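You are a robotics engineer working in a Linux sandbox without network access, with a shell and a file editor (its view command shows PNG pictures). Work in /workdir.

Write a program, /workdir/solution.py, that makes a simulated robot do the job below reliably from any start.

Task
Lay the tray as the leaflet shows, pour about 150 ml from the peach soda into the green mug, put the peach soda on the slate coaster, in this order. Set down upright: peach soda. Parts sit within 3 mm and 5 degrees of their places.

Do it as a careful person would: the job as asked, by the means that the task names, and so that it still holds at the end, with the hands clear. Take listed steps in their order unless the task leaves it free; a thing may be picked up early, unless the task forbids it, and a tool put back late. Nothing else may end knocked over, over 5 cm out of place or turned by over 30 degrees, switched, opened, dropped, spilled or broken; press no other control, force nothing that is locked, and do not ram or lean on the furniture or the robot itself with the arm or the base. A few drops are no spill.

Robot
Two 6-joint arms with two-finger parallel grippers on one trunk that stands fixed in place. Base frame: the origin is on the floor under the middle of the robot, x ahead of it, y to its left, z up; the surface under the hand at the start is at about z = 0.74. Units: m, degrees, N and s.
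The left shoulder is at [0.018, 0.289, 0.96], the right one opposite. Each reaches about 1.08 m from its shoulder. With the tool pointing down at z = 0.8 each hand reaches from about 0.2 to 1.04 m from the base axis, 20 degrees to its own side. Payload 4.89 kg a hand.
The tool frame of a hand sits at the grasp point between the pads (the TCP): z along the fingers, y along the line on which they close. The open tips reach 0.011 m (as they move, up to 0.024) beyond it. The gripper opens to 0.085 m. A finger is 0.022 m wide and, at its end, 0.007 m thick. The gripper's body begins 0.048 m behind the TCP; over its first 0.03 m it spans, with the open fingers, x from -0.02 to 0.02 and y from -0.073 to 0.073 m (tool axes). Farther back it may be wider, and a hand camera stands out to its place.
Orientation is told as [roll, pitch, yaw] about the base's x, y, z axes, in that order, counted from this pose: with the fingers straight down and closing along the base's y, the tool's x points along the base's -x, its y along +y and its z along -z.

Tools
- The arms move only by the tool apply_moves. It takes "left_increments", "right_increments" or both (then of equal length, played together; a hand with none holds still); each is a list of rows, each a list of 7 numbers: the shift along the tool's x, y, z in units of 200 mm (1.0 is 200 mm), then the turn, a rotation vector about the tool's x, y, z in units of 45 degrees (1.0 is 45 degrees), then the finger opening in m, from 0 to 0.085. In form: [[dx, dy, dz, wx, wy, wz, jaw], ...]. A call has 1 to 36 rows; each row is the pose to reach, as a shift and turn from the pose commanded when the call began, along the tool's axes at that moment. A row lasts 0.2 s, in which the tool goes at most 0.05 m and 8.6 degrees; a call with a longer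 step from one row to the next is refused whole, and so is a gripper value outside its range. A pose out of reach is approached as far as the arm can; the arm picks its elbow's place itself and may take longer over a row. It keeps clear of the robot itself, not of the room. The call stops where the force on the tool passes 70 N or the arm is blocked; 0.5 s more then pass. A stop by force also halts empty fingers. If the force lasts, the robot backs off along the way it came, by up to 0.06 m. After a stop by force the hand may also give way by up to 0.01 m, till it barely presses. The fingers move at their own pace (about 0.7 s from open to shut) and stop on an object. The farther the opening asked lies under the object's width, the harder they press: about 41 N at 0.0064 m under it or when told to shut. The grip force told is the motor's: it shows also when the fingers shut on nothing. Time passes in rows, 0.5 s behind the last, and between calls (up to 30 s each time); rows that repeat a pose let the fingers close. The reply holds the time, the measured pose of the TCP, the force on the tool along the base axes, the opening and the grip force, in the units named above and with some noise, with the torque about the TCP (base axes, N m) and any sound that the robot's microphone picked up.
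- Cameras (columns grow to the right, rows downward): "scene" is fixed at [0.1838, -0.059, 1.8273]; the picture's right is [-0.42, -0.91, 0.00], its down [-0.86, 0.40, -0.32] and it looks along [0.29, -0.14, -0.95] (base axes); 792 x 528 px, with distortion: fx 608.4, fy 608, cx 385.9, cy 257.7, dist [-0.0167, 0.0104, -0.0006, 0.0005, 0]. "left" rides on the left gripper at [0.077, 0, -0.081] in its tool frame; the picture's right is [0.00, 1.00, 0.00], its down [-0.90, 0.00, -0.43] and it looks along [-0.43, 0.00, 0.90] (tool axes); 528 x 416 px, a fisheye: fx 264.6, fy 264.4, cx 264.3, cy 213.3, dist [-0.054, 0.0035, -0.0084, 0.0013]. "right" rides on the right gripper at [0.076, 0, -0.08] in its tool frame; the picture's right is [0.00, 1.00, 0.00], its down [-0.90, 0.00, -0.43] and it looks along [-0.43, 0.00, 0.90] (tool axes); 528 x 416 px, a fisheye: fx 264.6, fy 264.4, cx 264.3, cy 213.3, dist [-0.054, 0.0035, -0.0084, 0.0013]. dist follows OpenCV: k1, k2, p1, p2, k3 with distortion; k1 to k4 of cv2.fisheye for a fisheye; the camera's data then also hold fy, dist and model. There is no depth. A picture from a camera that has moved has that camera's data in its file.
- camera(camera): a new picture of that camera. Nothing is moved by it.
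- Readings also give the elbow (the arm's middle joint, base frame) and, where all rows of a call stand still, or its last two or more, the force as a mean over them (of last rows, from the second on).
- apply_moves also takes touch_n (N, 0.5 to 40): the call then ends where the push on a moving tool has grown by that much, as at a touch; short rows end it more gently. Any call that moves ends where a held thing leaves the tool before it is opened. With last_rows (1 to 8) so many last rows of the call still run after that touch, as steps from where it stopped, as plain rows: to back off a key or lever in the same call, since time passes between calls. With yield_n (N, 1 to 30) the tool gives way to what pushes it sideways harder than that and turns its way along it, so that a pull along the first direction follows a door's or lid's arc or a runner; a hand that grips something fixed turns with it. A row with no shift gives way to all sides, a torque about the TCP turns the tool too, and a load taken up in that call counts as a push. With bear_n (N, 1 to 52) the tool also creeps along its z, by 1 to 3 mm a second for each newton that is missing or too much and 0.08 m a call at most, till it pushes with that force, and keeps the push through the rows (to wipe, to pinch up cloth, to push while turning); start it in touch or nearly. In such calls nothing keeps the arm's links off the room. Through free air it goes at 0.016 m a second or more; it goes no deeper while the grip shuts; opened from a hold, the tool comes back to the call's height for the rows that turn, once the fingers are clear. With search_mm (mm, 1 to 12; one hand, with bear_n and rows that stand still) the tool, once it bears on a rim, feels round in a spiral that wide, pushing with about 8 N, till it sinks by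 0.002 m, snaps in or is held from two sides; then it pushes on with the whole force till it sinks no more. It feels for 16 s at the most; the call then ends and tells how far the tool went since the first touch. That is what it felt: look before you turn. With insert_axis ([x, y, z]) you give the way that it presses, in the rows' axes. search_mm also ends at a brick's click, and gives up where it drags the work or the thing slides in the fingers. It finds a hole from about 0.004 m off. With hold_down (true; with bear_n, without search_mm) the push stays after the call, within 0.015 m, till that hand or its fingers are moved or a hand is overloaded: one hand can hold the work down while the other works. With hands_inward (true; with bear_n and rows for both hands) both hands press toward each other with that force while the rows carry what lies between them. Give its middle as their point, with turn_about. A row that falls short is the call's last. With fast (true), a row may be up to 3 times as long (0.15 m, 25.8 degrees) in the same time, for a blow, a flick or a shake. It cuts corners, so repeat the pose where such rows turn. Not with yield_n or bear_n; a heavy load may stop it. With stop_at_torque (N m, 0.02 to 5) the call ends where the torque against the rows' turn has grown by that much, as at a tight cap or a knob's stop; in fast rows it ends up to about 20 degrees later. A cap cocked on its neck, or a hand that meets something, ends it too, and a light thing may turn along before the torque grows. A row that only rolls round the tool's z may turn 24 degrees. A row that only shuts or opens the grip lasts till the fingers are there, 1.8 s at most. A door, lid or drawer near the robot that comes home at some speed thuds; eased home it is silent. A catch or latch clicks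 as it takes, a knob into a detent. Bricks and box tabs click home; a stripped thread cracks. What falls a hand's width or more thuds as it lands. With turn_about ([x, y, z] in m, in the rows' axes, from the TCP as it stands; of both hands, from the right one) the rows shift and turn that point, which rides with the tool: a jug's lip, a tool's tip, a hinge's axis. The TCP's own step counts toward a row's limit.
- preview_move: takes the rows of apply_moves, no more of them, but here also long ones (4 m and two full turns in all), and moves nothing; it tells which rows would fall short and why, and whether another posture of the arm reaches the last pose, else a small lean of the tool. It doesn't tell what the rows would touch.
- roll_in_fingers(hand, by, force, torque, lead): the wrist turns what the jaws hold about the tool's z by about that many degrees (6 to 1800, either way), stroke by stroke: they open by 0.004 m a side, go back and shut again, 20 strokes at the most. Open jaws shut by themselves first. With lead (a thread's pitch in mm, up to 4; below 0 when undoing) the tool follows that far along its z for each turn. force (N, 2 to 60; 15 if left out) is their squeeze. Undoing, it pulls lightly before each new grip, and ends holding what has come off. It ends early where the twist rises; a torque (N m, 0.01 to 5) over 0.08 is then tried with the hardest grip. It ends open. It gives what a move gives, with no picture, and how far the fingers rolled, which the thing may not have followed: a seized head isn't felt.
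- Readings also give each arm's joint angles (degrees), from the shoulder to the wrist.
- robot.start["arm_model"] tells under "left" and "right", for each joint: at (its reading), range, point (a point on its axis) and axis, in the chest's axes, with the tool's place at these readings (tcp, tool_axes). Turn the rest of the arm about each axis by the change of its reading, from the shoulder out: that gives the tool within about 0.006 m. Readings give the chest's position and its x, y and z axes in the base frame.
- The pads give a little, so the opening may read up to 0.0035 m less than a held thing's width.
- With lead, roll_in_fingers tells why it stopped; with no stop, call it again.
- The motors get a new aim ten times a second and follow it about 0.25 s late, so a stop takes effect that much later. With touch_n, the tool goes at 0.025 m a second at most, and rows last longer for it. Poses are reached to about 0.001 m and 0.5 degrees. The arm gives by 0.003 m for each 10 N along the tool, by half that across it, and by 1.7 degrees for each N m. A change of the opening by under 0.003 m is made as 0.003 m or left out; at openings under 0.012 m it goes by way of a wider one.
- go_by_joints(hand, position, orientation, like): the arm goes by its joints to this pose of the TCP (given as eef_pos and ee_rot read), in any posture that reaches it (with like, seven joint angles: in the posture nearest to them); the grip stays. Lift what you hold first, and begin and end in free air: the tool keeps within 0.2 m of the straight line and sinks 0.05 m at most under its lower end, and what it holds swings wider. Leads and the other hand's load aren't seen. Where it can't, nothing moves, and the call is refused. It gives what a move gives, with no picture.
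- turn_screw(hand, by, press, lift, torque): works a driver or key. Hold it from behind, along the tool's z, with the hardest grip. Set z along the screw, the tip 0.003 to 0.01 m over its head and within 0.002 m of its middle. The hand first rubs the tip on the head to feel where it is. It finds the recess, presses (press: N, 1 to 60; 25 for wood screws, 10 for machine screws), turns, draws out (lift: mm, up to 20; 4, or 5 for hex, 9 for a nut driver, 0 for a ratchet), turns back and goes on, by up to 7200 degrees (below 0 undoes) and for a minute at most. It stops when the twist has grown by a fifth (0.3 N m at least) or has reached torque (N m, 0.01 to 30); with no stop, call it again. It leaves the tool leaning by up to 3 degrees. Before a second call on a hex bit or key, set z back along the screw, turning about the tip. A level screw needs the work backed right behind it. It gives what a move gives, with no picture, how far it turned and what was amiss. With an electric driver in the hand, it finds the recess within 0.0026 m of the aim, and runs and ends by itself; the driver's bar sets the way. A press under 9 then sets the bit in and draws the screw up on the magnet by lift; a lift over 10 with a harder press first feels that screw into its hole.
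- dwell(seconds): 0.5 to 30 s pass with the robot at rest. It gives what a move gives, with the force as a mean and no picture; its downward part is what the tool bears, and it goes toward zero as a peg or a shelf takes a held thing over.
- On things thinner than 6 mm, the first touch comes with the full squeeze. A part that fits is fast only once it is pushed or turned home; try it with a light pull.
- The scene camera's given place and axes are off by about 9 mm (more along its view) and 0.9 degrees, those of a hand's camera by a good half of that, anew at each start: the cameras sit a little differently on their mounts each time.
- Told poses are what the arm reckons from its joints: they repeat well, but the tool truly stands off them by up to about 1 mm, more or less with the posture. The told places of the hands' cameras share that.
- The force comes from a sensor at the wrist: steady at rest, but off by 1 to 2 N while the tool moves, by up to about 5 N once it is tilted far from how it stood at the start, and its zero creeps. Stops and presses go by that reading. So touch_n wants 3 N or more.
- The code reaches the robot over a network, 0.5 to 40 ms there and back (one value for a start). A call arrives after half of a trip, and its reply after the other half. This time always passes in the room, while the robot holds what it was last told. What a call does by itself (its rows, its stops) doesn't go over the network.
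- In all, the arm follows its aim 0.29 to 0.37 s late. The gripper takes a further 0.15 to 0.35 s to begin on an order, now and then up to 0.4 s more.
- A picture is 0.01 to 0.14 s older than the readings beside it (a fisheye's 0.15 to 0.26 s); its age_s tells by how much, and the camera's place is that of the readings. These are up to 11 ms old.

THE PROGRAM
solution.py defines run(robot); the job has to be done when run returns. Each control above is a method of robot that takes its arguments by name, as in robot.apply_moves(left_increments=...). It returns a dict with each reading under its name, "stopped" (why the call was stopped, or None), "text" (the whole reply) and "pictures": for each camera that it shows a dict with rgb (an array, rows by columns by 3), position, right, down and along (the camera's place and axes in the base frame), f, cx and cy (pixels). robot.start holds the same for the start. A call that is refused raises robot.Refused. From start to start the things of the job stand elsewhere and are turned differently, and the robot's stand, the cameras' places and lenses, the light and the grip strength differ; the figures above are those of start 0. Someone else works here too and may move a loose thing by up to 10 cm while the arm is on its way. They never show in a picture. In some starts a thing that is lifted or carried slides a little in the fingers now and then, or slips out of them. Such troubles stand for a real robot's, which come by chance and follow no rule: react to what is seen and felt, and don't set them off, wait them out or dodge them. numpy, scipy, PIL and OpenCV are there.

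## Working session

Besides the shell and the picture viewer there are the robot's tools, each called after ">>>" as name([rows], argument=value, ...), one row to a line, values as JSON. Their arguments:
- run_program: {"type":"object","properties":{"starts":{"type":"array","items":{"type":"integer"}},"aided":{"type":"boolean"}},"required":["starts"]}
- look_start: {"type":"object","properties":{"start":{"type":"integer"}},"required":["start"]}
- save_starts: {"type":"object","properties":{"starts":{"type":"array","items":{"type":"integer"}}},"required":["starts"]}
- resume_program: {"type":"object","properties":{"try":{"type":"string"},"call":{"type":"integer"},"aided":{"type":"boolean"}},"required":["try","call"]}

Start 0 reads:
t: 0.0
left_eef_pos: [0.547, 0.1226, 1.1243]
left_ee_rot: [0.0, 0.1, 0.1]
left_ft_force: [0.0, 0.0, 0.0]
left_moment: [0.0, 0.0, 0.0]
left_opening: 0.0853
left_grip_force: 0.1
left_joint angles: [17.8, 8.6, 0.0, 83.5, 92.0, 90.0, 17.9]
left_elbow: [0.118, 0.3938, 1.3799]
right_eef_pos: [0.5364, -0.4094, 1.1167]
right_ee_rot: [0.0, 0.0, 0.0]
right_ft_force: [0.0, 0.0, 0.0]
right_moment: [0.0, 0.0, 0.0]
right_opening: 0.0853
right_grip_force: 0.1
right_joint angles: [-15.1, -4.6, 0.0, 98.2, 93.7, 90.0, -15.1]
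right_elbow: [0.0292, -0.4042, 1.3839]
chest position: [-0.0001, -0.0001, 0.9598]
chest axes: [[1.0, 0.0, 0.0], [0.0, 1.0, 0.0], [0.0, 0.0, 1.0]]
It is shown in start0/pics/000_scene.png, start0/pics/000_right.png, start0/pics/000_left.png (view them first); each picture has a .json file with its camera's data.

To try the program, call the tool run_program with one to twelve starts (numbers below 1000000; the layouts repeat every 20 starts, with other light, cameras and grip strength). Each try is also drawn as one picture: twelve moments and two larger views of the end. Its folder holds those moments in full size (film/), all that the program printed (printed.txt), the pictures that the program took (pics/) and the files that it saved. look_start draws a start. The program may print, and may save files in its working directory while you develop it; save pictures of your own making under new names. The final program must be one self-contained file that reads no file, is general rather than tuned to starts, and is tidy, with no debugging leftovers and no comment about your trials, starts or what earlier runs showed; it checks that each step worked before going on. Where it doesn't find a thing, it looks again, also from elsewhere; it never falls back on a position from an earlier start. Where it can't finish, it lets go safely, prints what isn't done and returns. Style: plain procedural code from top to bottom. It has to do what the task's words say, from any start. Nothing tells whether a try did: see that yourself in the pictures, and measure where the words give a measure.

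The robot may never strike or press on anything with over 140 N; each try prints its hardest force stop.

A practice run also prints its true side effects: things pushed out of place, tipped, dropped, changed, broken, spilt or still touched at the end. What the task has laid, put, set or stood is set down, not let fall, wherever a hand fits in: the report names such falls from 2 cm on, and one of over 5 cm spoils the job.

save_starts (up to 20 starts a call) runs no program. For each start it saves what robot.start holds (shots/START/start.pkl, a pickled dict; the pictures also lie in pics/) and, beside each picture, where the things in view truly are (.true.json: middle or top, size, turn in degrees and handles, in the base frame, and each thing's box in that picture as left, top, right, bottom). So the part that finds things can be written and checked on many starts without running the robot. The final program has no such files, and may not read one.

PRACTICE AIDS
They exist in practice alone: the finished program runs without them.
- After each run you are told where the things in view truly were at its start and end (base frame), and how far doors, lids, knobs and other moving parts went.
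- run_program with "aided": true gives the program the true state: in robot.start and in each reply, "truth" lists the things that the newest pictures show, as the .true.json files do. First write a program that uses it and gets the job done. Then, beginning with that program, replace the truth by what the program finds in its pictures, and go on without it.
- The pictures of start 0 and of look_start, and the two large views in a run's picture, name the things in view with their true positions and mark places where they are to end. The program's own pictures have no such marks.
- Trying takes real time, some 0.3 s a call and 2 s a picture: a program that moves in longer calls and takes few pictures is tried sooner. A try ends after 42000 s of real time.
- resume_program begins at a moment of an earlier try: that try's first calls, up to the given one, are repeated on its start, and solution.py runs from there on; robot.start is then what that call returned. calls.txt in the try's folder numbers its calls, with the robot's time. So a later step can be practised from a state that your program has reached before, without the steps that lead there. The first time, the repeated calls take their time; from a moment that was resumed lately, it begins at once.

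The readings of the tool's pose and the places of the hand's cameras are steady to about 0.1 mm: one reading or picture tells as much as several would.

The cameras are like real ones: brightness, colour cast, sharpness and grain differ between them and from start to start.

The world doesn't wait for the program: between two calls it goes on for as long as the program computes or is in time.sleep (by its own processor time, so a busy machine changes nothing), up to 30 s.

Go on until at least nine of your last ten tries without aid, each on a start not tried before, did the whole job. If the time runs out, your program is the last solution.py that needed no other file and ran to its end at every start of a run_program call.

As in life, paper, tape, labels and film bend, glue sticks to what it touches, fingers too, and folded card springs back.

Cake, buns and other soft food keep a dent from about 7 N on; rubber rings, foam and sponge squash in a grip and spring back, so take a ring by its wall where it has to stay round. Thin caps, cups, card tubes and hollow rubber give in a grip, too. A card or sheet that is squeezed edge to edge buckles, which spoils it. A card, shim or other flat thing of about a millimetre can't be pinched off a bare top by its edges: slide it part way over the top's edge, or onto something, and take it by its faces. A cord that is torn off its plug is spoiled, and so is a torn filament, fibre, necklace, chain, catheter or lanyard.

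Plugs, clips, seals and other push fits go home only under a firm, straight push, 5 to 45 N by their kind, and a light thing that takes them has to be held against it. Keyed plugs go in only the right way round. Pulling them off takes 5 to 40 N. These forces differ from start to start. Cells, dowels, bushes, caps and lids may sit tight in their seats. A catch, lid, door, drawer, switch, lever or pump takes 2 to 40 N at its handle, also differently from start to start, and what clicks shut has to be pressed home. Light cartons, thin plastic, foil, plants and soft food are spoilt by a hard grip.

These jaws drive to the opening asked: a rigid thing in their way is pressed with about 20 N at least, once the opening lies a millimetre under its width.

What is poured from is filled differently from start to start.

```bash
cd /workdir && ls -laR . | head -50 && cat start0/pics/*.json; nproc; free -g; python3 -c "import cv2, scipy, numpy; print(cv2.__version__, scipy.__version__, numpy.__version__)"; python3 --version; pip list 2>/dev/null
```

```text
.:
total 16
drwxr-xr-x  4 agent agent 4096 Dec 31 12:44 .
drwxr-xr-x 22 root  root  4096 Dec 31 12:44 ..
drwxr-xr-x  2 agent agent 4096 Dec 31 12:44 pics
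drwxr-xr-x  3 agent agent 4096 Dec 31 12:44 start0

./pics:
total 8
drwxr-xr-x 2 agent agent 4096 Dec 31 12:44 .
drwxr-xr-x 4 agent agent 4096 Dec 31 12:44 ..

./start0:
total 12
drwxr-xr-x 3 agent agent 4096 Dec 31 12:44 .
drwxr-xr-x 4 agent agent 4096 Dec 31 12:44 ..
drwxr-xr-x 2 agent agent 4096 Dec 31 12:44 pics

./start0/pics:
total 1144
drwxr-xr-x 2 agent agent   4096 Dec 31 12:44 .
drwxr-xr-x 3 agent agent   4096 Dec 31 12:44 ..
-rw-r--r-- 1 agent agent    269 Jan  1  1970 000_left.json
-rw-r--r-- 1 agent agent 267086 Jan  1  1970 000_left.png
-rw-r--r-- 1 agent agent    267 Jan  1  1970 000_right.json
-rw-r--r-- 1 agent agent 269544 Jan  1  1970 000_right.png
-rw-r--r-- 1 agent agent    278 Jan  1  1970 000_scene.json
-rw-r--r-- 1 agent agent 606473 Jan  1  1970 000_scene.png
{"position": [0.4695, 0.1227, 1.2063], "right": [-0.002, 1.0, 0.0016], "down": [0.9035, 0.0012, 0.4286], "along": [0.4286, 0.0023, -0.9035], "f": 264.6, "cx": 264.3, "cy": 213.3, "fy": 264.4, "dist": [-0.054, 0.0035, -0.0084, 0.0013], "model": "fisheye", "age_s": 0.23}{"position": [0.4598, -0.41, 1.1973], "right": [0.0, 1.0, 0.0018], "down": [0.9028, -0.0008, 0.4302], "along": [0.4302, 0.0017, -0.9028], "f": 264.6, "cx": 264.3, "cy": 213.3, "fy": 264.4, "dist": [-0.054, 0.0035, -0.0084, 0.0013], "model": "fisheye", "age_s": 0.177}{"position": [0.1838, -0.059, 1.8273], "right": [-0.4227, -0.9063, 0.0], "down": [-0.8574, 0.3999, -0.3239], "along": [0.2935, -0.1369, -0.9461], "f": 608.4, "cx": 385.9, "cy": 257.7, "fy": 608.0, "dist": [-0.0167, 0.0104, -0.0006, 0.0005, 0], "model": "radial", "age_s": 0.041}2
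               total        used        free      shared  buff/cache   available
Mem:               3           0           3           0           0           3
Swap:              0           0           0
4.12.0 1.16.1 2.3.5
Python 3.13.15
```

View /workdir/start0/pics/000_scene.png

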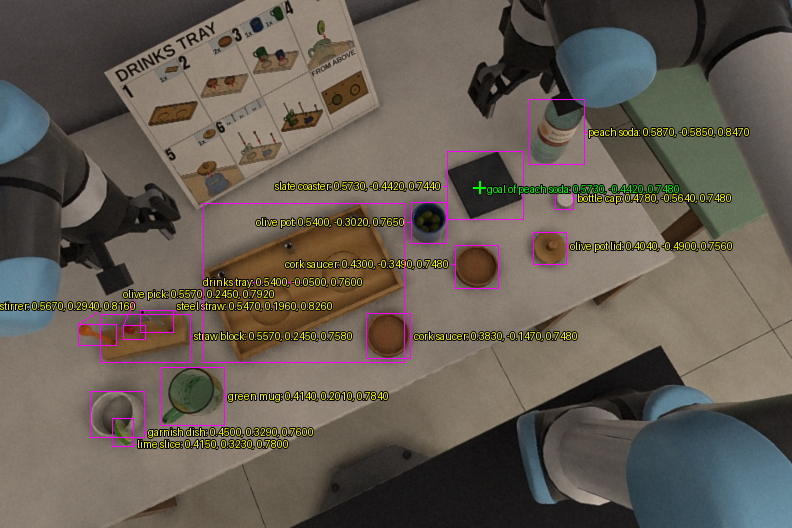

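View /workdir/start0/pics/000_right.png

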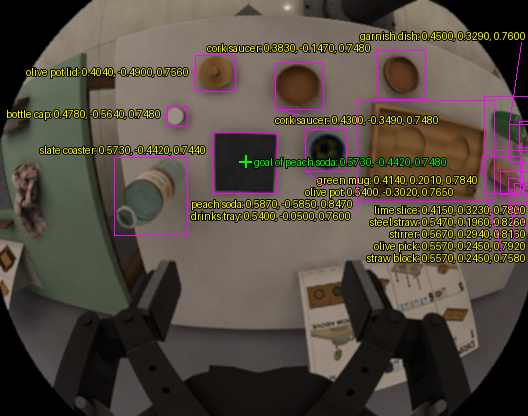

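View /workdir/start0/pics/000_left.png

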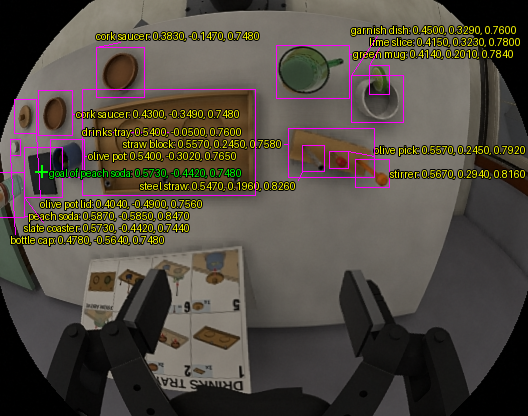

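>>> save_starts(starts=[0,1,2,3,4,5,6,7,8,9,10,11,12,13,14,15,16,17,18,19])

```text
shots/0: start.pkl, pics/000_scene.true.json, pics/000_right.true.json, pics/000_left.true.json
shots/1: start.pkl, pics/000_scene.true.json, pics/000_right.true.json, pics/000_left.true.json
shots/2: start.pkl, pics/000_scene.true.json, pics/000_right.true.json, pics/000_left.true.json
shots/3: start.pkl, pics/000_scene.true.json, pics/000_right.true.json, pics/000_left.true.json
shots/4: start.pkl, pics/000_scene.true.json, pics/000_right.true.json, pics/000_left.true.json
shots/5: start.pkl, pics/000_scene.true.json, pics/000_right.true.json, pics/000_left.true.json
shots/6: start.pkl, pics/000_scene.true.json, pics/000_right.true.json, pics/000_left.true.json
shots/7: start.pkl, pics/000_scene.true.json, pics/000_right.true.json, pics/000_left.true.json
shots/8: start.pkl, pics/000_scene.true.json, pics/000_right.true.json, pics/000_left.true.json
shots/9: start.pkl, pics/000_scene.true.json, pics/000_right.true.json, pics/000_left.true.json
shots/10: start.pkl, pics/000_scene.true.json, pics/000_right.true.json, pics/000_left.true.json
shots/11: start.pkl, pics/000_scene.true.json, pics/000_right.true.json, pics/000_left.true.json
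shots/12: start.pkl, pics/000_scene.true.json, pics/000_right.true.json, pics/000_left.true.json
shots/13: start.pkl, pics/000_scene.true.json, pics/000_right.true.json, pics/000_left.true.json
shots/14: start.pkl, pics/000_scene.true.json, pics/000_right.true.json, pics/000_left.true.json
shots/15: start.pkl, pics/000_scene.true.json, pics/000_right.true.json, pics/000_left.true.json
shots/16: start.pkl, pics/000_scene.true.json, pics/000_right.true.json, pics/000_left.true.json
shots/17: start.pkl, pics/000_scene.true.json, pics/000_right.true.json, pics/000_left.true.json
shots/18: start.pkl, pics/000_scene.true.json, pics/000_right.true.json, pics/000_left.true.json
shots/19: start.pkl, pics/000_scene.true.json, pics/000_right.true.json, pics/000_left.true.json
```

```bash
cd /workdir && ls -R shots | head -40
```

```text
shots:
0
1
10
11
12
13
14
15
16
17
18
19
2
3
4
5
6
7
8
9

shots/0:
pics
start.pkl

shots/0/pics:
000_left.json
000_left.png
000_left.true.json
000_right.json
000_right.png
000_right.true.json
000_scene.json
000_scene.png
000_scene.true.json

shots/1:
pics
start.pkl
```

```bash
cd /workdir && cat shots/0/pics/000_scene.true.json; echo; python3 -c "
import pickle
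d=pickle.load(open('shots/0/start.pkl','rb'))
for k,v in d.items():
    if k=='pictures':
        for c,p in v.items(): print(c,{a:(b if a!='rgb' else b.shape) for a,b in p.items()})
    else: print(k,v)
"
```

```text
{"time_s": 0.0, "things": [{"name": "cork saucer", "centre": [0.383, -0.147, 0.748], "size": [0.078, 0.078, 0.016], "yaw": 12.0, "tilt": 0, "foot_top_z": [0.74, 0.756], "box": [366, 313, 410, 358]}, {"name": "cork saucer", "centre": [0.43, -0.349, 0.748], "size": [0.078, 0.078, 0.016], "yaw": -68.0, "tilt": 0, "foot_top_z": [0.74, 0.756], "box": [455, 245, 498, 288]}, {"name": "green mug", "centre": [0.414, 0.201, 0.784], "size": [0.109, 0.074, 0.088], "yaw": 110.0, "tilt": 0, "foot_top_z": [0.74, 0.828], "box": [161, 367, 224, 425]}, {"name": "lime slice", "centre": [0.415, 0.323, 0.78], "size": [0.048, 0.007, 0.048], "yaw": 10.0, "tilt": 0, "foot_top_z": [0.756, 0.804], "box": [112, 418, 133, 446]}, {"name": "olive pot", "centre": [0.54, -0.302, 0.765], "size": [0.062, 0.062, 0.05], "yaw": 19.0, "tilt": 0, "foot_top_z": [0.74, 0.79], "box": [411, 202, 446, 243]}, {"name": "olive pot lid", "centre": [0.404, -0.49, 0.756], "size": [0.062, 0.062, 0.032], "yaw": 7.0, "tilt": 0, "foot_top_z": [0.74, 0.772], "box": [533, 232, 566, 264]}, {"name": "steel straw", "centre": [0.547, 0.196, 0.826], "size": [0.008, 0.008, 0.16], "yaw": -102.0, "tilt": 0, "foot_top_z": [0.746, 0.906], "box": [140, 310, 173, 332]}, {"name": "stirrer", "centre": [0.567, 0.294, 0.816], "size": [0.018, 0.018, 0.141], "yaw": -102.0, "tilt": 0, "foot_top_z": [0.746, 0.887], "box": [78, 324, 116, 345]}, {"name": "olive pick", "centre": [0.557, 0.245, 0.792], "size": [0.015, 0.015, 0.093], "yaw": -102.0, "tilt": 0, "foot_top_z": [0.746, 0.839], "box": [123, 325, 145, 339]}, {"name": "peach soda",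 "centre": [0.587, -0.585, 0.847], "size": [0.064, 0.064, 0.214], "yaw": -112.0, "tilt": 0, "foot_top_z": [0.74, 0.954], "box": [529, 99, 584, 164]}, {"name": "slate coaster", "top": [0.573, -0.442, 0.748], "size": [0.106, 0.106], "yaw": 87.0}, {"name": "slate coaster", "centre": [0.573, -0.442, 0.744], "size": [0.11, 0.11, 0.008], "yaw": 87.0, "tilt": 0, "foot_top_z": [0.74, 0.748], "box": [447, 151, 523, 219]}, {"name": "straw block", "centre": [0.557, 0.245, 0.758], "size": [0.14, 0.05, 0.036], "yaw": -102.0, "tilt": 0, "foot_top_z": [0.74, 0.776], "box": [100, 314, 190, 362]}, {"name": "bottle cap", "centre": [0.478, -0.564, 0.748], "size": [0.031, 0.031, 0.016], "yaw": 154.0, "tilt": 0, "foot_top_z": [0.74, 0.756], "box": [555, 191, 573, 209]}, {"name": "drinks tray", "centre": [0.54, -0.05, 0.76], "size": [0.32, 0.18, 0.041], "yaw": -90.0, "tilt": 0, "foot_top_z": [0.74, 0.781], "box": [203, 203, 404, 362]}, {"name": "garnish dish", "centre": [0.45, 0.329, 0.76], "size": [0.074, 0.074, 0.04], "yaw": -80.0, "tilt": 0, "foot_top_z": [0.74, 0.78], "box": [90, 391, 144, 437]}]}
stopped None
text t: 0.0
left_eef_pos: [0.547, 0.1226, 1.1243]
left_ee_rot: [0.0, 0.1, 0.1]
left_ft_force: [0.0, 0.0, 0.0]
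left_moment: [0.0, 0.0, 0.0]
left_opening: 0.0853
left_grip_force: 0.1
left_joint angles: [17.8, 8.6, 0.0, 83.5, 92.0, 90.0, 17.9]
left_elbow: [0.118, 0.3938, 1.3799]
right_eef_pos: [0.5364, -0.4094, 1.1167]
right_ee_rot: [0.0, 0.0, 0.0]
right_ft_force: [0.0, 0.0, 0.0]
right_moment: [0.0, 0.0, 0.0]
right_opening: 0.0853
right_grip_force: 0.1
right_joint angles: [-15.1, -4.6, 0.0, 98.2, 93.7, 90.0, -15.1]
right_elbow: [0.0292, -0.4042, 1.3839]
chest position: [-0.0001, -0.0001, 0.9598]
chest axes: [[1.0, 0.0, 0.0], [0.0, 1.0, 0.0], [0.0, 0.0, 1.0]]
t 0.0
left_eef_pos [0.547, 0.1226, 1.1243]
left_ee_rot [0.0, 0.1, 0.1]
left_ft_force [0.0, 0.0, 0.0]
left_moment [0.0, 0.0, 0.0]
left_opening 0.0853
left_grip_force 0.1
left_joint angles [17.8, 8.6, 0.0, 83.5, 92.0, 90.0, 17.9]
left_elbow [0.118, 0.3938, 1.3799]
right_eef_pos [0.5364, -0.4094, 1.1167]
right_ee_rot [0.0, 0.0, 0.0]
right_ft_force [0.0, 0.0, 0.0]
right_moment [0.0, 0.0, 0.0]
right_opening 0.0853
right_grip_force 0.1
right_joint angles [-15.1, -4.6, 0.0, 98.2, 93.7, 90.0, -15.1]
right_elbow [0.0292, -0.4042, 1.3839]
chest position [-0.0001, -0.0001, 0.9598]
chest axes [[1.0, 0.0, 0.0], [0.0, 1.0, 0.0], [0.0, 0.0, 1.0]]
scene {'position': array([ 0.1838, -0.059 ,  1.8273]), 'right': array([-0.4227, -0.9063,  0.    ]), 'down': array([-0.8574,  0.3999, -0.3239]), 'along': array([ 0.2935, -0.1369, -0.9461]), 'f': 608.4, 'cx': 385.9, 'cy': 257.7, 'fy': 608.0, 'dist': array([-0.0167,  0.0104, -0.0006,  0.0005,  0.    ]), 'model': 'radial', 'age_s': 0.041, 'rgb': (528, 792, 3)}
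right {'position': array([ 0.4598, -0.41  ,  1.1973]), 'right': array([0.    , 1.    , 0.0018]), 'down': array([ 9.028e-01, -8.000e-04,  4.302e-01]), 'along': array([ 0.4302,  0.0017, -0.9028]), 'f': 264.6, 'cx': 264.3, 'cy': 213.3, 'fy': 264.4, 'dist': array([-0.054 ,  0.0035, -0.0084,  0.0013]), 'model': 'fisheye', 'age_s': 0.177, 'rgb': (416, 528, 3)}
left {'position': array([0.4695, 0.1227, 1.2063]), 'right': array([-0.002 ,  1.    ,  0.0016]), 'down': array([0.9035, 0.0012, 0.4286]), 'along': array([ 0.4286,  0.0023, -0.9035]), 'f': 264.6, 'cx': 264.3, 'cy': 213.3, 'fy': 264.4, 'dist': array([-0.054 ,  0.0035, -0.0084,  0.0013]), 'model': 'fisheye', 'age_s': 0.23, 'rgb': (416, 528, 3)}
arm_model {'left': {'at': [17.82, 8.55, 0.0, 83.48, 91.97, 89.97, 17.95], 'range': [[-170.0, 170.0], [-95.0, 112.0], [0.0, 0.0], [2.0, 164.0], [-66.0, 273.0], [-170.0, 170.0], [-175.0, 175.0]], 'point': [[0.06, 0.42, 0.0], [0.0178, 0.2886, 0.0], [0.0178, 0.2886, 0.0], [0.118, 0.394, 0.4203], [0.491, 0.2741, 0.4064], [0.4521, 0.1532, 0.4064], [0.5472, 0.1226, 0.3063]], 'axis': [[0.0, 0.0, -1.0], [0.306, 0.952, 0.0], [0.0, 0.0, 0.0], [0.306, 0.952, 0.0], [-0.306, -0.952, 0.0], [0.952, -0.306, -0.0011], [0.0012, 0.0003, 1.0]], 'slides': [False, False, False, False, False, False, False], 'tcp': [0.547, 0.1225, 0.1642], 'tool_axes': [[-1.0, -0.0022, 0.0012], [-0.0022, 1.0, -0.0003], [-0.0012, -0.0003, -1.0]]}, 'right': {'at': [-15.08, -4.6, 0.0, 98.24, 93.66, 90.0, -15.08], 'range': [[-170.0, 170.0], [-95.0, 112.0], [0.0, 0.0], [2.0, 164.0], [-66.0, 273.0], [-170.0, 170.0], [-175.0, 175.0]], 'point': [[0.06, -0.42, 0.0], [0.0959, -0.2868, 0.0], [0.0959, -0.2868, 0.0], [0.0289, -0.4044, 0.4236], [0.4066, -0.5061, 0.3987], [0.4397, -0.3835, 0.3987], [0.5362, -0.4095, 0.2988]], 'axis': [[0.0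, 0.0, 1.0], [0.2601, 0.9656, 0.0], [0.0, 0.0, 0.0], [0.2601, 0.9656, 0.0], [-0.2601, -0.9656, 0.0], [-0.9656, 0.2601, -0.0003], [0.0003, -0.0001, -1.0]], 'slides': [False, False, False, False, False, False, False], 'tcp': [0.5363, -0.4095, 0.1567], 'tool_axes': [[-1.0, -0.0001, -0.0003], [-0.0001, 1.0, -0.0001], [0.0003, -0.0001, -1.0]]}}
```

View /workdir/shots/0/pics/000_scene.png

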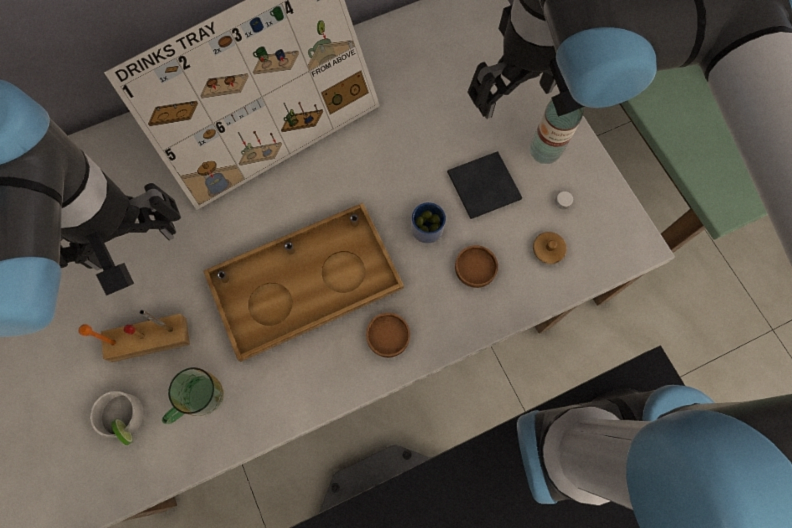

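```bash
cd /workdir && mkdir -p dev && cat > dev/mont.py <<'E'
import cv2, numpy as np, sys
def mont(files, out, cols=2, scale=1.0):
    ims=[cv2.imread(f) if isinstance(f,str) else f for f in files]
    ims=[cv2.resize(i,None,fx=scale,fy=scale,interpolation=cv2.INTER_CUBIC if scale>1 else cv2.INTER_AREA) for i in ims]
    h=max(i.shape[0] for i in ims); w=max(i.shape[1] for i in ims)
    rows=(len(ims)+cols-1)//cols
    M=np.zeros((rows*h,cols*w,3),np.uint8)
    for k,i in enumerate(ims):
        M[(k//cols)*h:(k//cols)*h+i.shape[0],(k%cols)*w:(k%cols)*w+i.shape[1]]=i
    cv2.imwrite(out,M)
if __name__=='__main__':
    mont(sys.argv[4:],sys.argv[1],int(sys.argv[2]),float(sys.argv[3]))
E
for k in 0 1 2 3 4; do a=$((k*4)); python3 dev/mont.py dev/m$k.png 2 1 shots/$a/pics/000_scene.png shots/$((a+1))/pics/000_scene.png shots/$((a+2))/pics/000_scene.png shots/$((a+3))/pics/000_scene.png; done
python3 - <<'E'
import json,pickle
for s in range(20):
    d=pickle.load(open(f'shots/{s}/start.pkl','rb'))
    th={}
    for c in ('scene','left','right'):
        for t in json.load(open(f'shots/{s}/pics/000_{c}.true.json'))['things']:
            if 'centre' in t: th[(t['name'],tuple(t['centre']))]=t
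    print('==',s,d['left_eef_pos'],d['right_eef_pos'],d['chest position'],d['pictures']['scene']['position'],d['pictures']['scene']['f'])
    if s<4:
      for t in th.values(): print('  ',t['name'],t['centre'],t['size'],t['yaw'],t['foot_top_z'])
    else: print('  ',[t['name'] for t in th.values()])
E
```

```text
== 0 [0.547, 0.1226, 1.1243] [0.5364, -0.4094, 1.1167] [-0.0001, -0.0001, 0.9598] [ 0.1838 -0.059   1.8273] 608.4
   cork saucer [0.383, -0.147, 0.748] [0.078, 0.078, 0.016] 12.0 [0.74, 0.756]
   cork saucer [0.43, -0.349, 0.748] [0.078, 0.078, 0.016] -68.0 [0.74, 0.756]
   green mug [0.414, 0.201, 0.784] [0.109, 0.074, 0.088] 110.0 [0.74, 0.828]
   lime slice [0.415, 0.323, 0.78] [0.048, 0.007, 0.048] 10.0 [0.756, 0.804]
   olive pot [0.54, -0.302, 0.765] [0.062, 0.062, 0.05] 19.0 [0.74, 0.79]
   olive pot lid [0.404, -0.49, 0.756] [0.062, 0.062, 0.032] 7.0 [0.74, 0.772]
   steel straw [0.547, 0.196, 0.826] [0.008, 0.008, 0.16] -102.0 [0.746, 0.906]
   stirrer [0.567, 0.294, 0.816] [0.018, 0.018, 0.141] -102.0 [0.746, 0.887]
   olive pick [0.557, 0.245, 0.792] [0.015, 0.015, 0.093] -102.0 [0.746, 0.839]
   peach soda [0.587, -0.585, 0.847] [0.064, 0.064, 0.214] -112.0 [0.74, 0.954]
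   slate coaster [0.573, -0.442, 0.744] [0.11, 0.11, 0.008] 87.0 [0.74, 0.748]
   straw block [0.557, 0.245, 0.758] [0.14, 0.05, 0.036] -102.0 [0.74, 0.776]
   bottle cap [0.478, -0.564, 0.748] [0.031, 0.031, 0.016] 154.0 [0.74, 0.756]
   drinks tray [0.54, -0.05, 0.76] [0.32, 0.18, 0.041] -90.0 [0.74, 0.781]
   garnish dish [0.45, 0.329, 0.76] [0.074, 0.074, 0.04] -80.0 [0.74, 0.78]
== 1 [0.5163, 0.2181, 1.1807] [0.5331, -0.277, 1.1534] [-0.0001, -0.0001, 0.96] [0.114  0.6596 1.4555] 700.8
   cork saucer [0.432, 0.07, 0.748] [0.078, 0.078, 0.016] -115.0 [0.74, 0.756]
   cork saucer [0.701, -0.287, 0.748] [0.078, 0.078, 0.016] -147.0 [0.74, 0.756]
   green mug [0.544, 0.219, 0.784] [0.109, 0.074, 0.088] 95.0 [0.74, 0.828]
   lime slice [0.612, 0.369, 0.78] [0.048, 0.007, 0.048] -2.0 [0.756, 0.804]
   olive pot [0.464, -0.138, 0.765] [0.062, 0.062, 0.05] 138.0 [0.74, 0.79]
   olive pot lid [0.565, -0.297, 0.756] [0.062, 0.062, 0.032] -97.0 [0.74, 0.772]
   steel straw [0.667, 0.171, 0.826] [0.008, 0.008, 0.16] -110.0 [0.746, 0.906]
   stirrer [0.7, 0.265, 0.816] [0.018, 0.018, 0.141] -110.0 [0.746, 0.887]
   olive pick [0.683, 0.218, 0.792] [0.015, 0.015, 0.093] -110.0 [0.746, 0.839]
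   peach soda [0.536, -0.417, 0.847] [0.064, 0.064, 0.214] -114.0 [0.74, 0.954]
== 2 [0.5051, 0.2427, 1.1428] [0.5314, -0.1787, 1.1848] [-0.0001, 0.0, 0.9601] [-0.01   -1.3584  1.7904] 700.8
   cork saucer [0.46, 0.135, 0.748] [0.078, 0.078, 0.016] -133.0 [0.74, 0.756]
   cork saucer [0.611, -0.23, 0.748] [0.078, 0.078, 0.016] -87.0 [0.74, 0.756]
   green mug [0.658, 0.373, 0.784] [0.109, 0.074, 0.088] 87.0 [0.74, 0.828]
   lime slice [0.478, 0.399, 0.78] [0.048, 0.007, 0.048] 19.0 [0.756, 0.804]
   olive pot [0.481, -0.151, 0.765] [0.062, 0.062, 0.05] 143.0 [0.74, 0.79]
   olive pot lid [0.822, -0.21, 0.756] [0.062, 0.062, 0.032] 114.0 [0.74, 0.772]
   steel straw [0.776, 0.261, 0.826] [0.008, 0.008, 0.16] -89.0 [0.746, 0.906]
   stirrer [0.774, 0.361, 0.816] [0.018, 0.018, 0.141] -89.0 [0.746, 0.887]
   olive pick [0.775, 0.311, 0.792] [0.015, 0.015, 0.093] -89.0 [0.746, 0.839]
   peach soda [0.643, -0.406, 0.847] [0.064, 0.064, 0.214] -75.0 [0.74, 0.954]
   garnish dish [0.511, 0.411, 0.76] [0.074, 0.074, 0.04] -71.0 [0.74, 0.78]
== 3 [0.569, 0.3613, 1.1991] [0.5461, -0.1266, 1.158] [0.0001, -0.0, 0.9599] [ 0.2515 -0.0108  1.9404] 660.5
   cork saucer [0.661, 0.379, 0.748] [0.078, 0.078, 0.016] 157.0 [0.74, 0.756]
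   cork saucer [0.558, -0.194, 0.748] [0.078, 0.078, 0.016] 91.0 [0.74, 0.756]
   green mug [0.849, 0.557, 0.784] [0.109, 0.074, 0.088] 51.0 [0.74, 0.828]
   lime slice [0.495, 0.41, 0.78] [0.048, 0.007, 0.048] -14.0 [0.756, 0.804]
   olive pot [0.657, -0.127, 0.765] [0.062, 0.062, 0.05] 159.0 [0.74, 0.79]
   olive pot lid [0.823, -0.182, 0.756] [0.062, 0.062, 0.032] -144.0 [0.74, 0.772]
   steel straw [0.793, 0.339, 0.826] [0.008, 0.008, 0.16] -105.0 [0.746, 0.906]
   stirrer [0.819, 0.435, 0.816] [0.018, 0.018, 0.141] -105.0 [0.746, 0.887]
   olive pick [0.806, 0.387, 0.792] [0.015, 0.015, 0.093] -105.0 [0.746, 0.839]
   peach soda [0.561, -0.349, 0.847] [0.064, 0.064, 0.214] -162.0 [0.74, 0.954]
   garnish dish [0.53, 0.402, 0.76] [0.074, 0.074, 0.04] -104.0 [0.74, 0.78]
== 4 [0.5072, 0.2386, 1.1787] [0.5186, -0.2118, 1.1122] [-0.0, -0.0002, 0.9599] [0.0678 0.7723 1.1982] 656.5
   ['cork saucer', 'cork saucer', 'green mug', 'lime slice', 'olive pot', 'olive pot lid', 'steel straw', 'stirrer', 'olive pick', 'peach soda', 'bottle cap']
== 5 [0.5625, 0.4225, 1.1803] [0.4683, -0.0737, 1.1839] [-0.0001, -0.0001, 0.9599] [0.2376 1.0287 2.2925] 700.8
   ['cork saucer', 'cork saucer', 'green mug', 'lime slice', 'olive pot', 'olive pot lid', 'steel straw', 'stirrer', 'olive pick', 'peach soda', 'garnish dish', 'straw block']
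== 6 [0.5248, 0.5322, 1.1007] [0.4731, -0.0349, 1.135] [-0.0003, 0.0002, 0.96] [ 0.2528 -0.9294  2.2883] 700.8
   ['cork saucer', 'cork saucer', 'green mug', 'lime slice', 'olive pot', 'olive pot lid', 'steel straw', 'stirrer', 'olive pick', 'peach soda', 'garnish dish', 'straw block']
== 7 [0.5328, 0.174, 1.1463] [0.5185, -0.2114, 1.2048] [-0.0002, 0.0002, 0.96] [ 0.0195 -0.8051  1.5075] 581.6
   ['cork saucer', 'cork saucer', 'green mug', 'lime slice', 'olive pot', 'olive pot lid', 'steel straw', 'stirrer', 'olive pick', 'peach soda', 'straw block', 'garnish dish']
== 8 [0.5031, 0.2493, 1.1424] [0.546, -0.1274, 1.1438] [-0.0002, -0.0001, 0.96] [ 0.2224 -0.769   1.4713] 525.2
   ['cork saucer', 'cork saucer', 'green mug', 'lime slice', 'olive pot', 'olive pot lid', 'steel straw', 'stirrer', 'olive pick', 'peach soda', 'straw block', 'garnish dish', 'drinks tray']
== 9 [0.6271, 0.4788, 1.1513] [0.4637, -0.1003, 1.1588] [-0.0, 0.0, 0.9601] [ 0.4343 -0.2927  1.8368] 457.9
   ['cork saucer', 'cork saucer', 'green mug', 'lime slice', 'olive pot', 'olive pot lid', 'steel straw', 'stirrer', 'olive pick', 'peach soda', 'garnish dish']
== 10 [0.6303, 0.2654, 1.1306] [0.5251, -0.1945, 1.1209] [-0.0, -0.0001, 0.9601] [ 0.034  -1.0446  1.5788] 700.8
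   ['cork saucer', 'cork saucer', 'green mug', 'lime slice', 'olive pot', 'olive pot lid', 'steel straw', 'stirrer', 'olive pick', 'peach soda', 'straw block', 'drinks tray', 'slate coaster']
== 11 [0.4535, 0.3302, 1.1726] [0.5528, -0.0901, 1.1202] [-0.0001, 0.0, 0.9601] [0.1963 0.0851 1.8994] 700.8
   ['cork saucer', 'cork saucer', 'green mug', 'lime slice', 'olive pot', 'olive pot lid', 'steel straw', 'stirrer', 'olive pick', 'peach soda', 'drinks tray', 'bottle cap', 'garnish dish']
== 12 [0.4852, 0.4741, 1.1712] [0.5478, -0.1203, 1.1427] [0.0, 0.0, 0.96] [ 0.5642 -0.6921  1.5272] 514.6
   ['cork saucer', 'cork saucer', 'green mug', 'lime slice', 'olive pot', 'olive pot lid', 'steel straw', 'stirrer', 'olive pick', 'peach soda', 'garnish dish', 'slate coaster']
== 13 [0.6049, 0.3894, 1.1278] [0.4545, -0.1368, 1.1927] [0.0002, -0.0001, 0.96] [ 0.1274 -0.6671  1.4851] 687.6
   ['cork saucer', 'cork saucer', 'green mug', 'lime slice', 'olive pot', 'olive pot lid', 'steel straw', 'stirrer', 'olive pick', 'peach soda', 'garnish dish', 'straw block']
== 14 [0.4893, 0.2723, 1.1902] [0.5215, -0.2051, 1.1829] [-0.0001, -0.0001, 0.9599] [0.203  0.7482 1.4318] 513.2
   ['cork saucer', 'cork saucer', 'green mug', 'lime slice', 'olive pot', 'olive pot lid', 'steel straw', 'stirrer', 'olive pick', 'peach soda']
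== 15 [0.5498, 0.2456, 1.1404] [0.6379, -0.2921, 1.1308] [-0.0001, -0.0002, 0.9601] [ 0.3573 -0.7511  1.4776] 659.5
   ['cork saucer', 'cork saucer', 'green mug', 'lime slice', 'olive pot', 'olive pot lid', 'steel straw', 'stirrer', 'olive pick', 'peach soda', 'slate coaster', 'garnish dish', 'bottle cap']
== 16 [0.5525, 0.4218, 1.1922] [0.4676, -0.0797, 1.1536] [0.0001, 0.0, 0.96] [ 0.0992 -0.919   2.2462] 700.8
   ['cork saucer', 'cork saucer', 'green mug', 'lime slice', 'olive pot', 'olive pot lid', 'steel straw', 'stirrer', 'olive pick', 'peach soda', 'garnish dish']
== 17 [0.6347, 0.4526, 1.1071] [0.4703, -0.0595, 1.1662] [0.0001, 0.0, 0.9599] [ 0.5087 -0.6001  1.6354] 481.7
   ['cork saucer', 'cork saucer', 'green mug', 'lime slice', 'olive pot', 'olive pot lid', 'steel straw', 'stirrer', 'olive pick', 'peach soda', 'garnish dish', 'straw block']
== 18 [0.5047, 0.2447, 1.1416] [0.5224, -0.2033, 1.1569] [0.0001, -0.0001, 0.96] [0.055  0.8671 2.2692] 700.8
   ['cork saucer', 'cork saucer', 'green mug', 'lime slice', 'olive pot', 'olive pot lid', 'steel straw', 'stirrer', 'olive pick', 'peach soda', 'garnish dish']
== 19 [0.5186, 0.3371, 1.1171] [0.5557, -0.0714, 1.1023] [0.0001, -0.0, 0.9602] [ 0.3714 -0.6713  1.5032] 660.6
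   ['cork saucer', 'cork saucer', 'green mug', 'lime slice', 'olive pot', 'olive pot lid', 'steel straw', 'stirrer', 'olive pick', 'peach soda', 'garnish dish', 'drinks tray']
```

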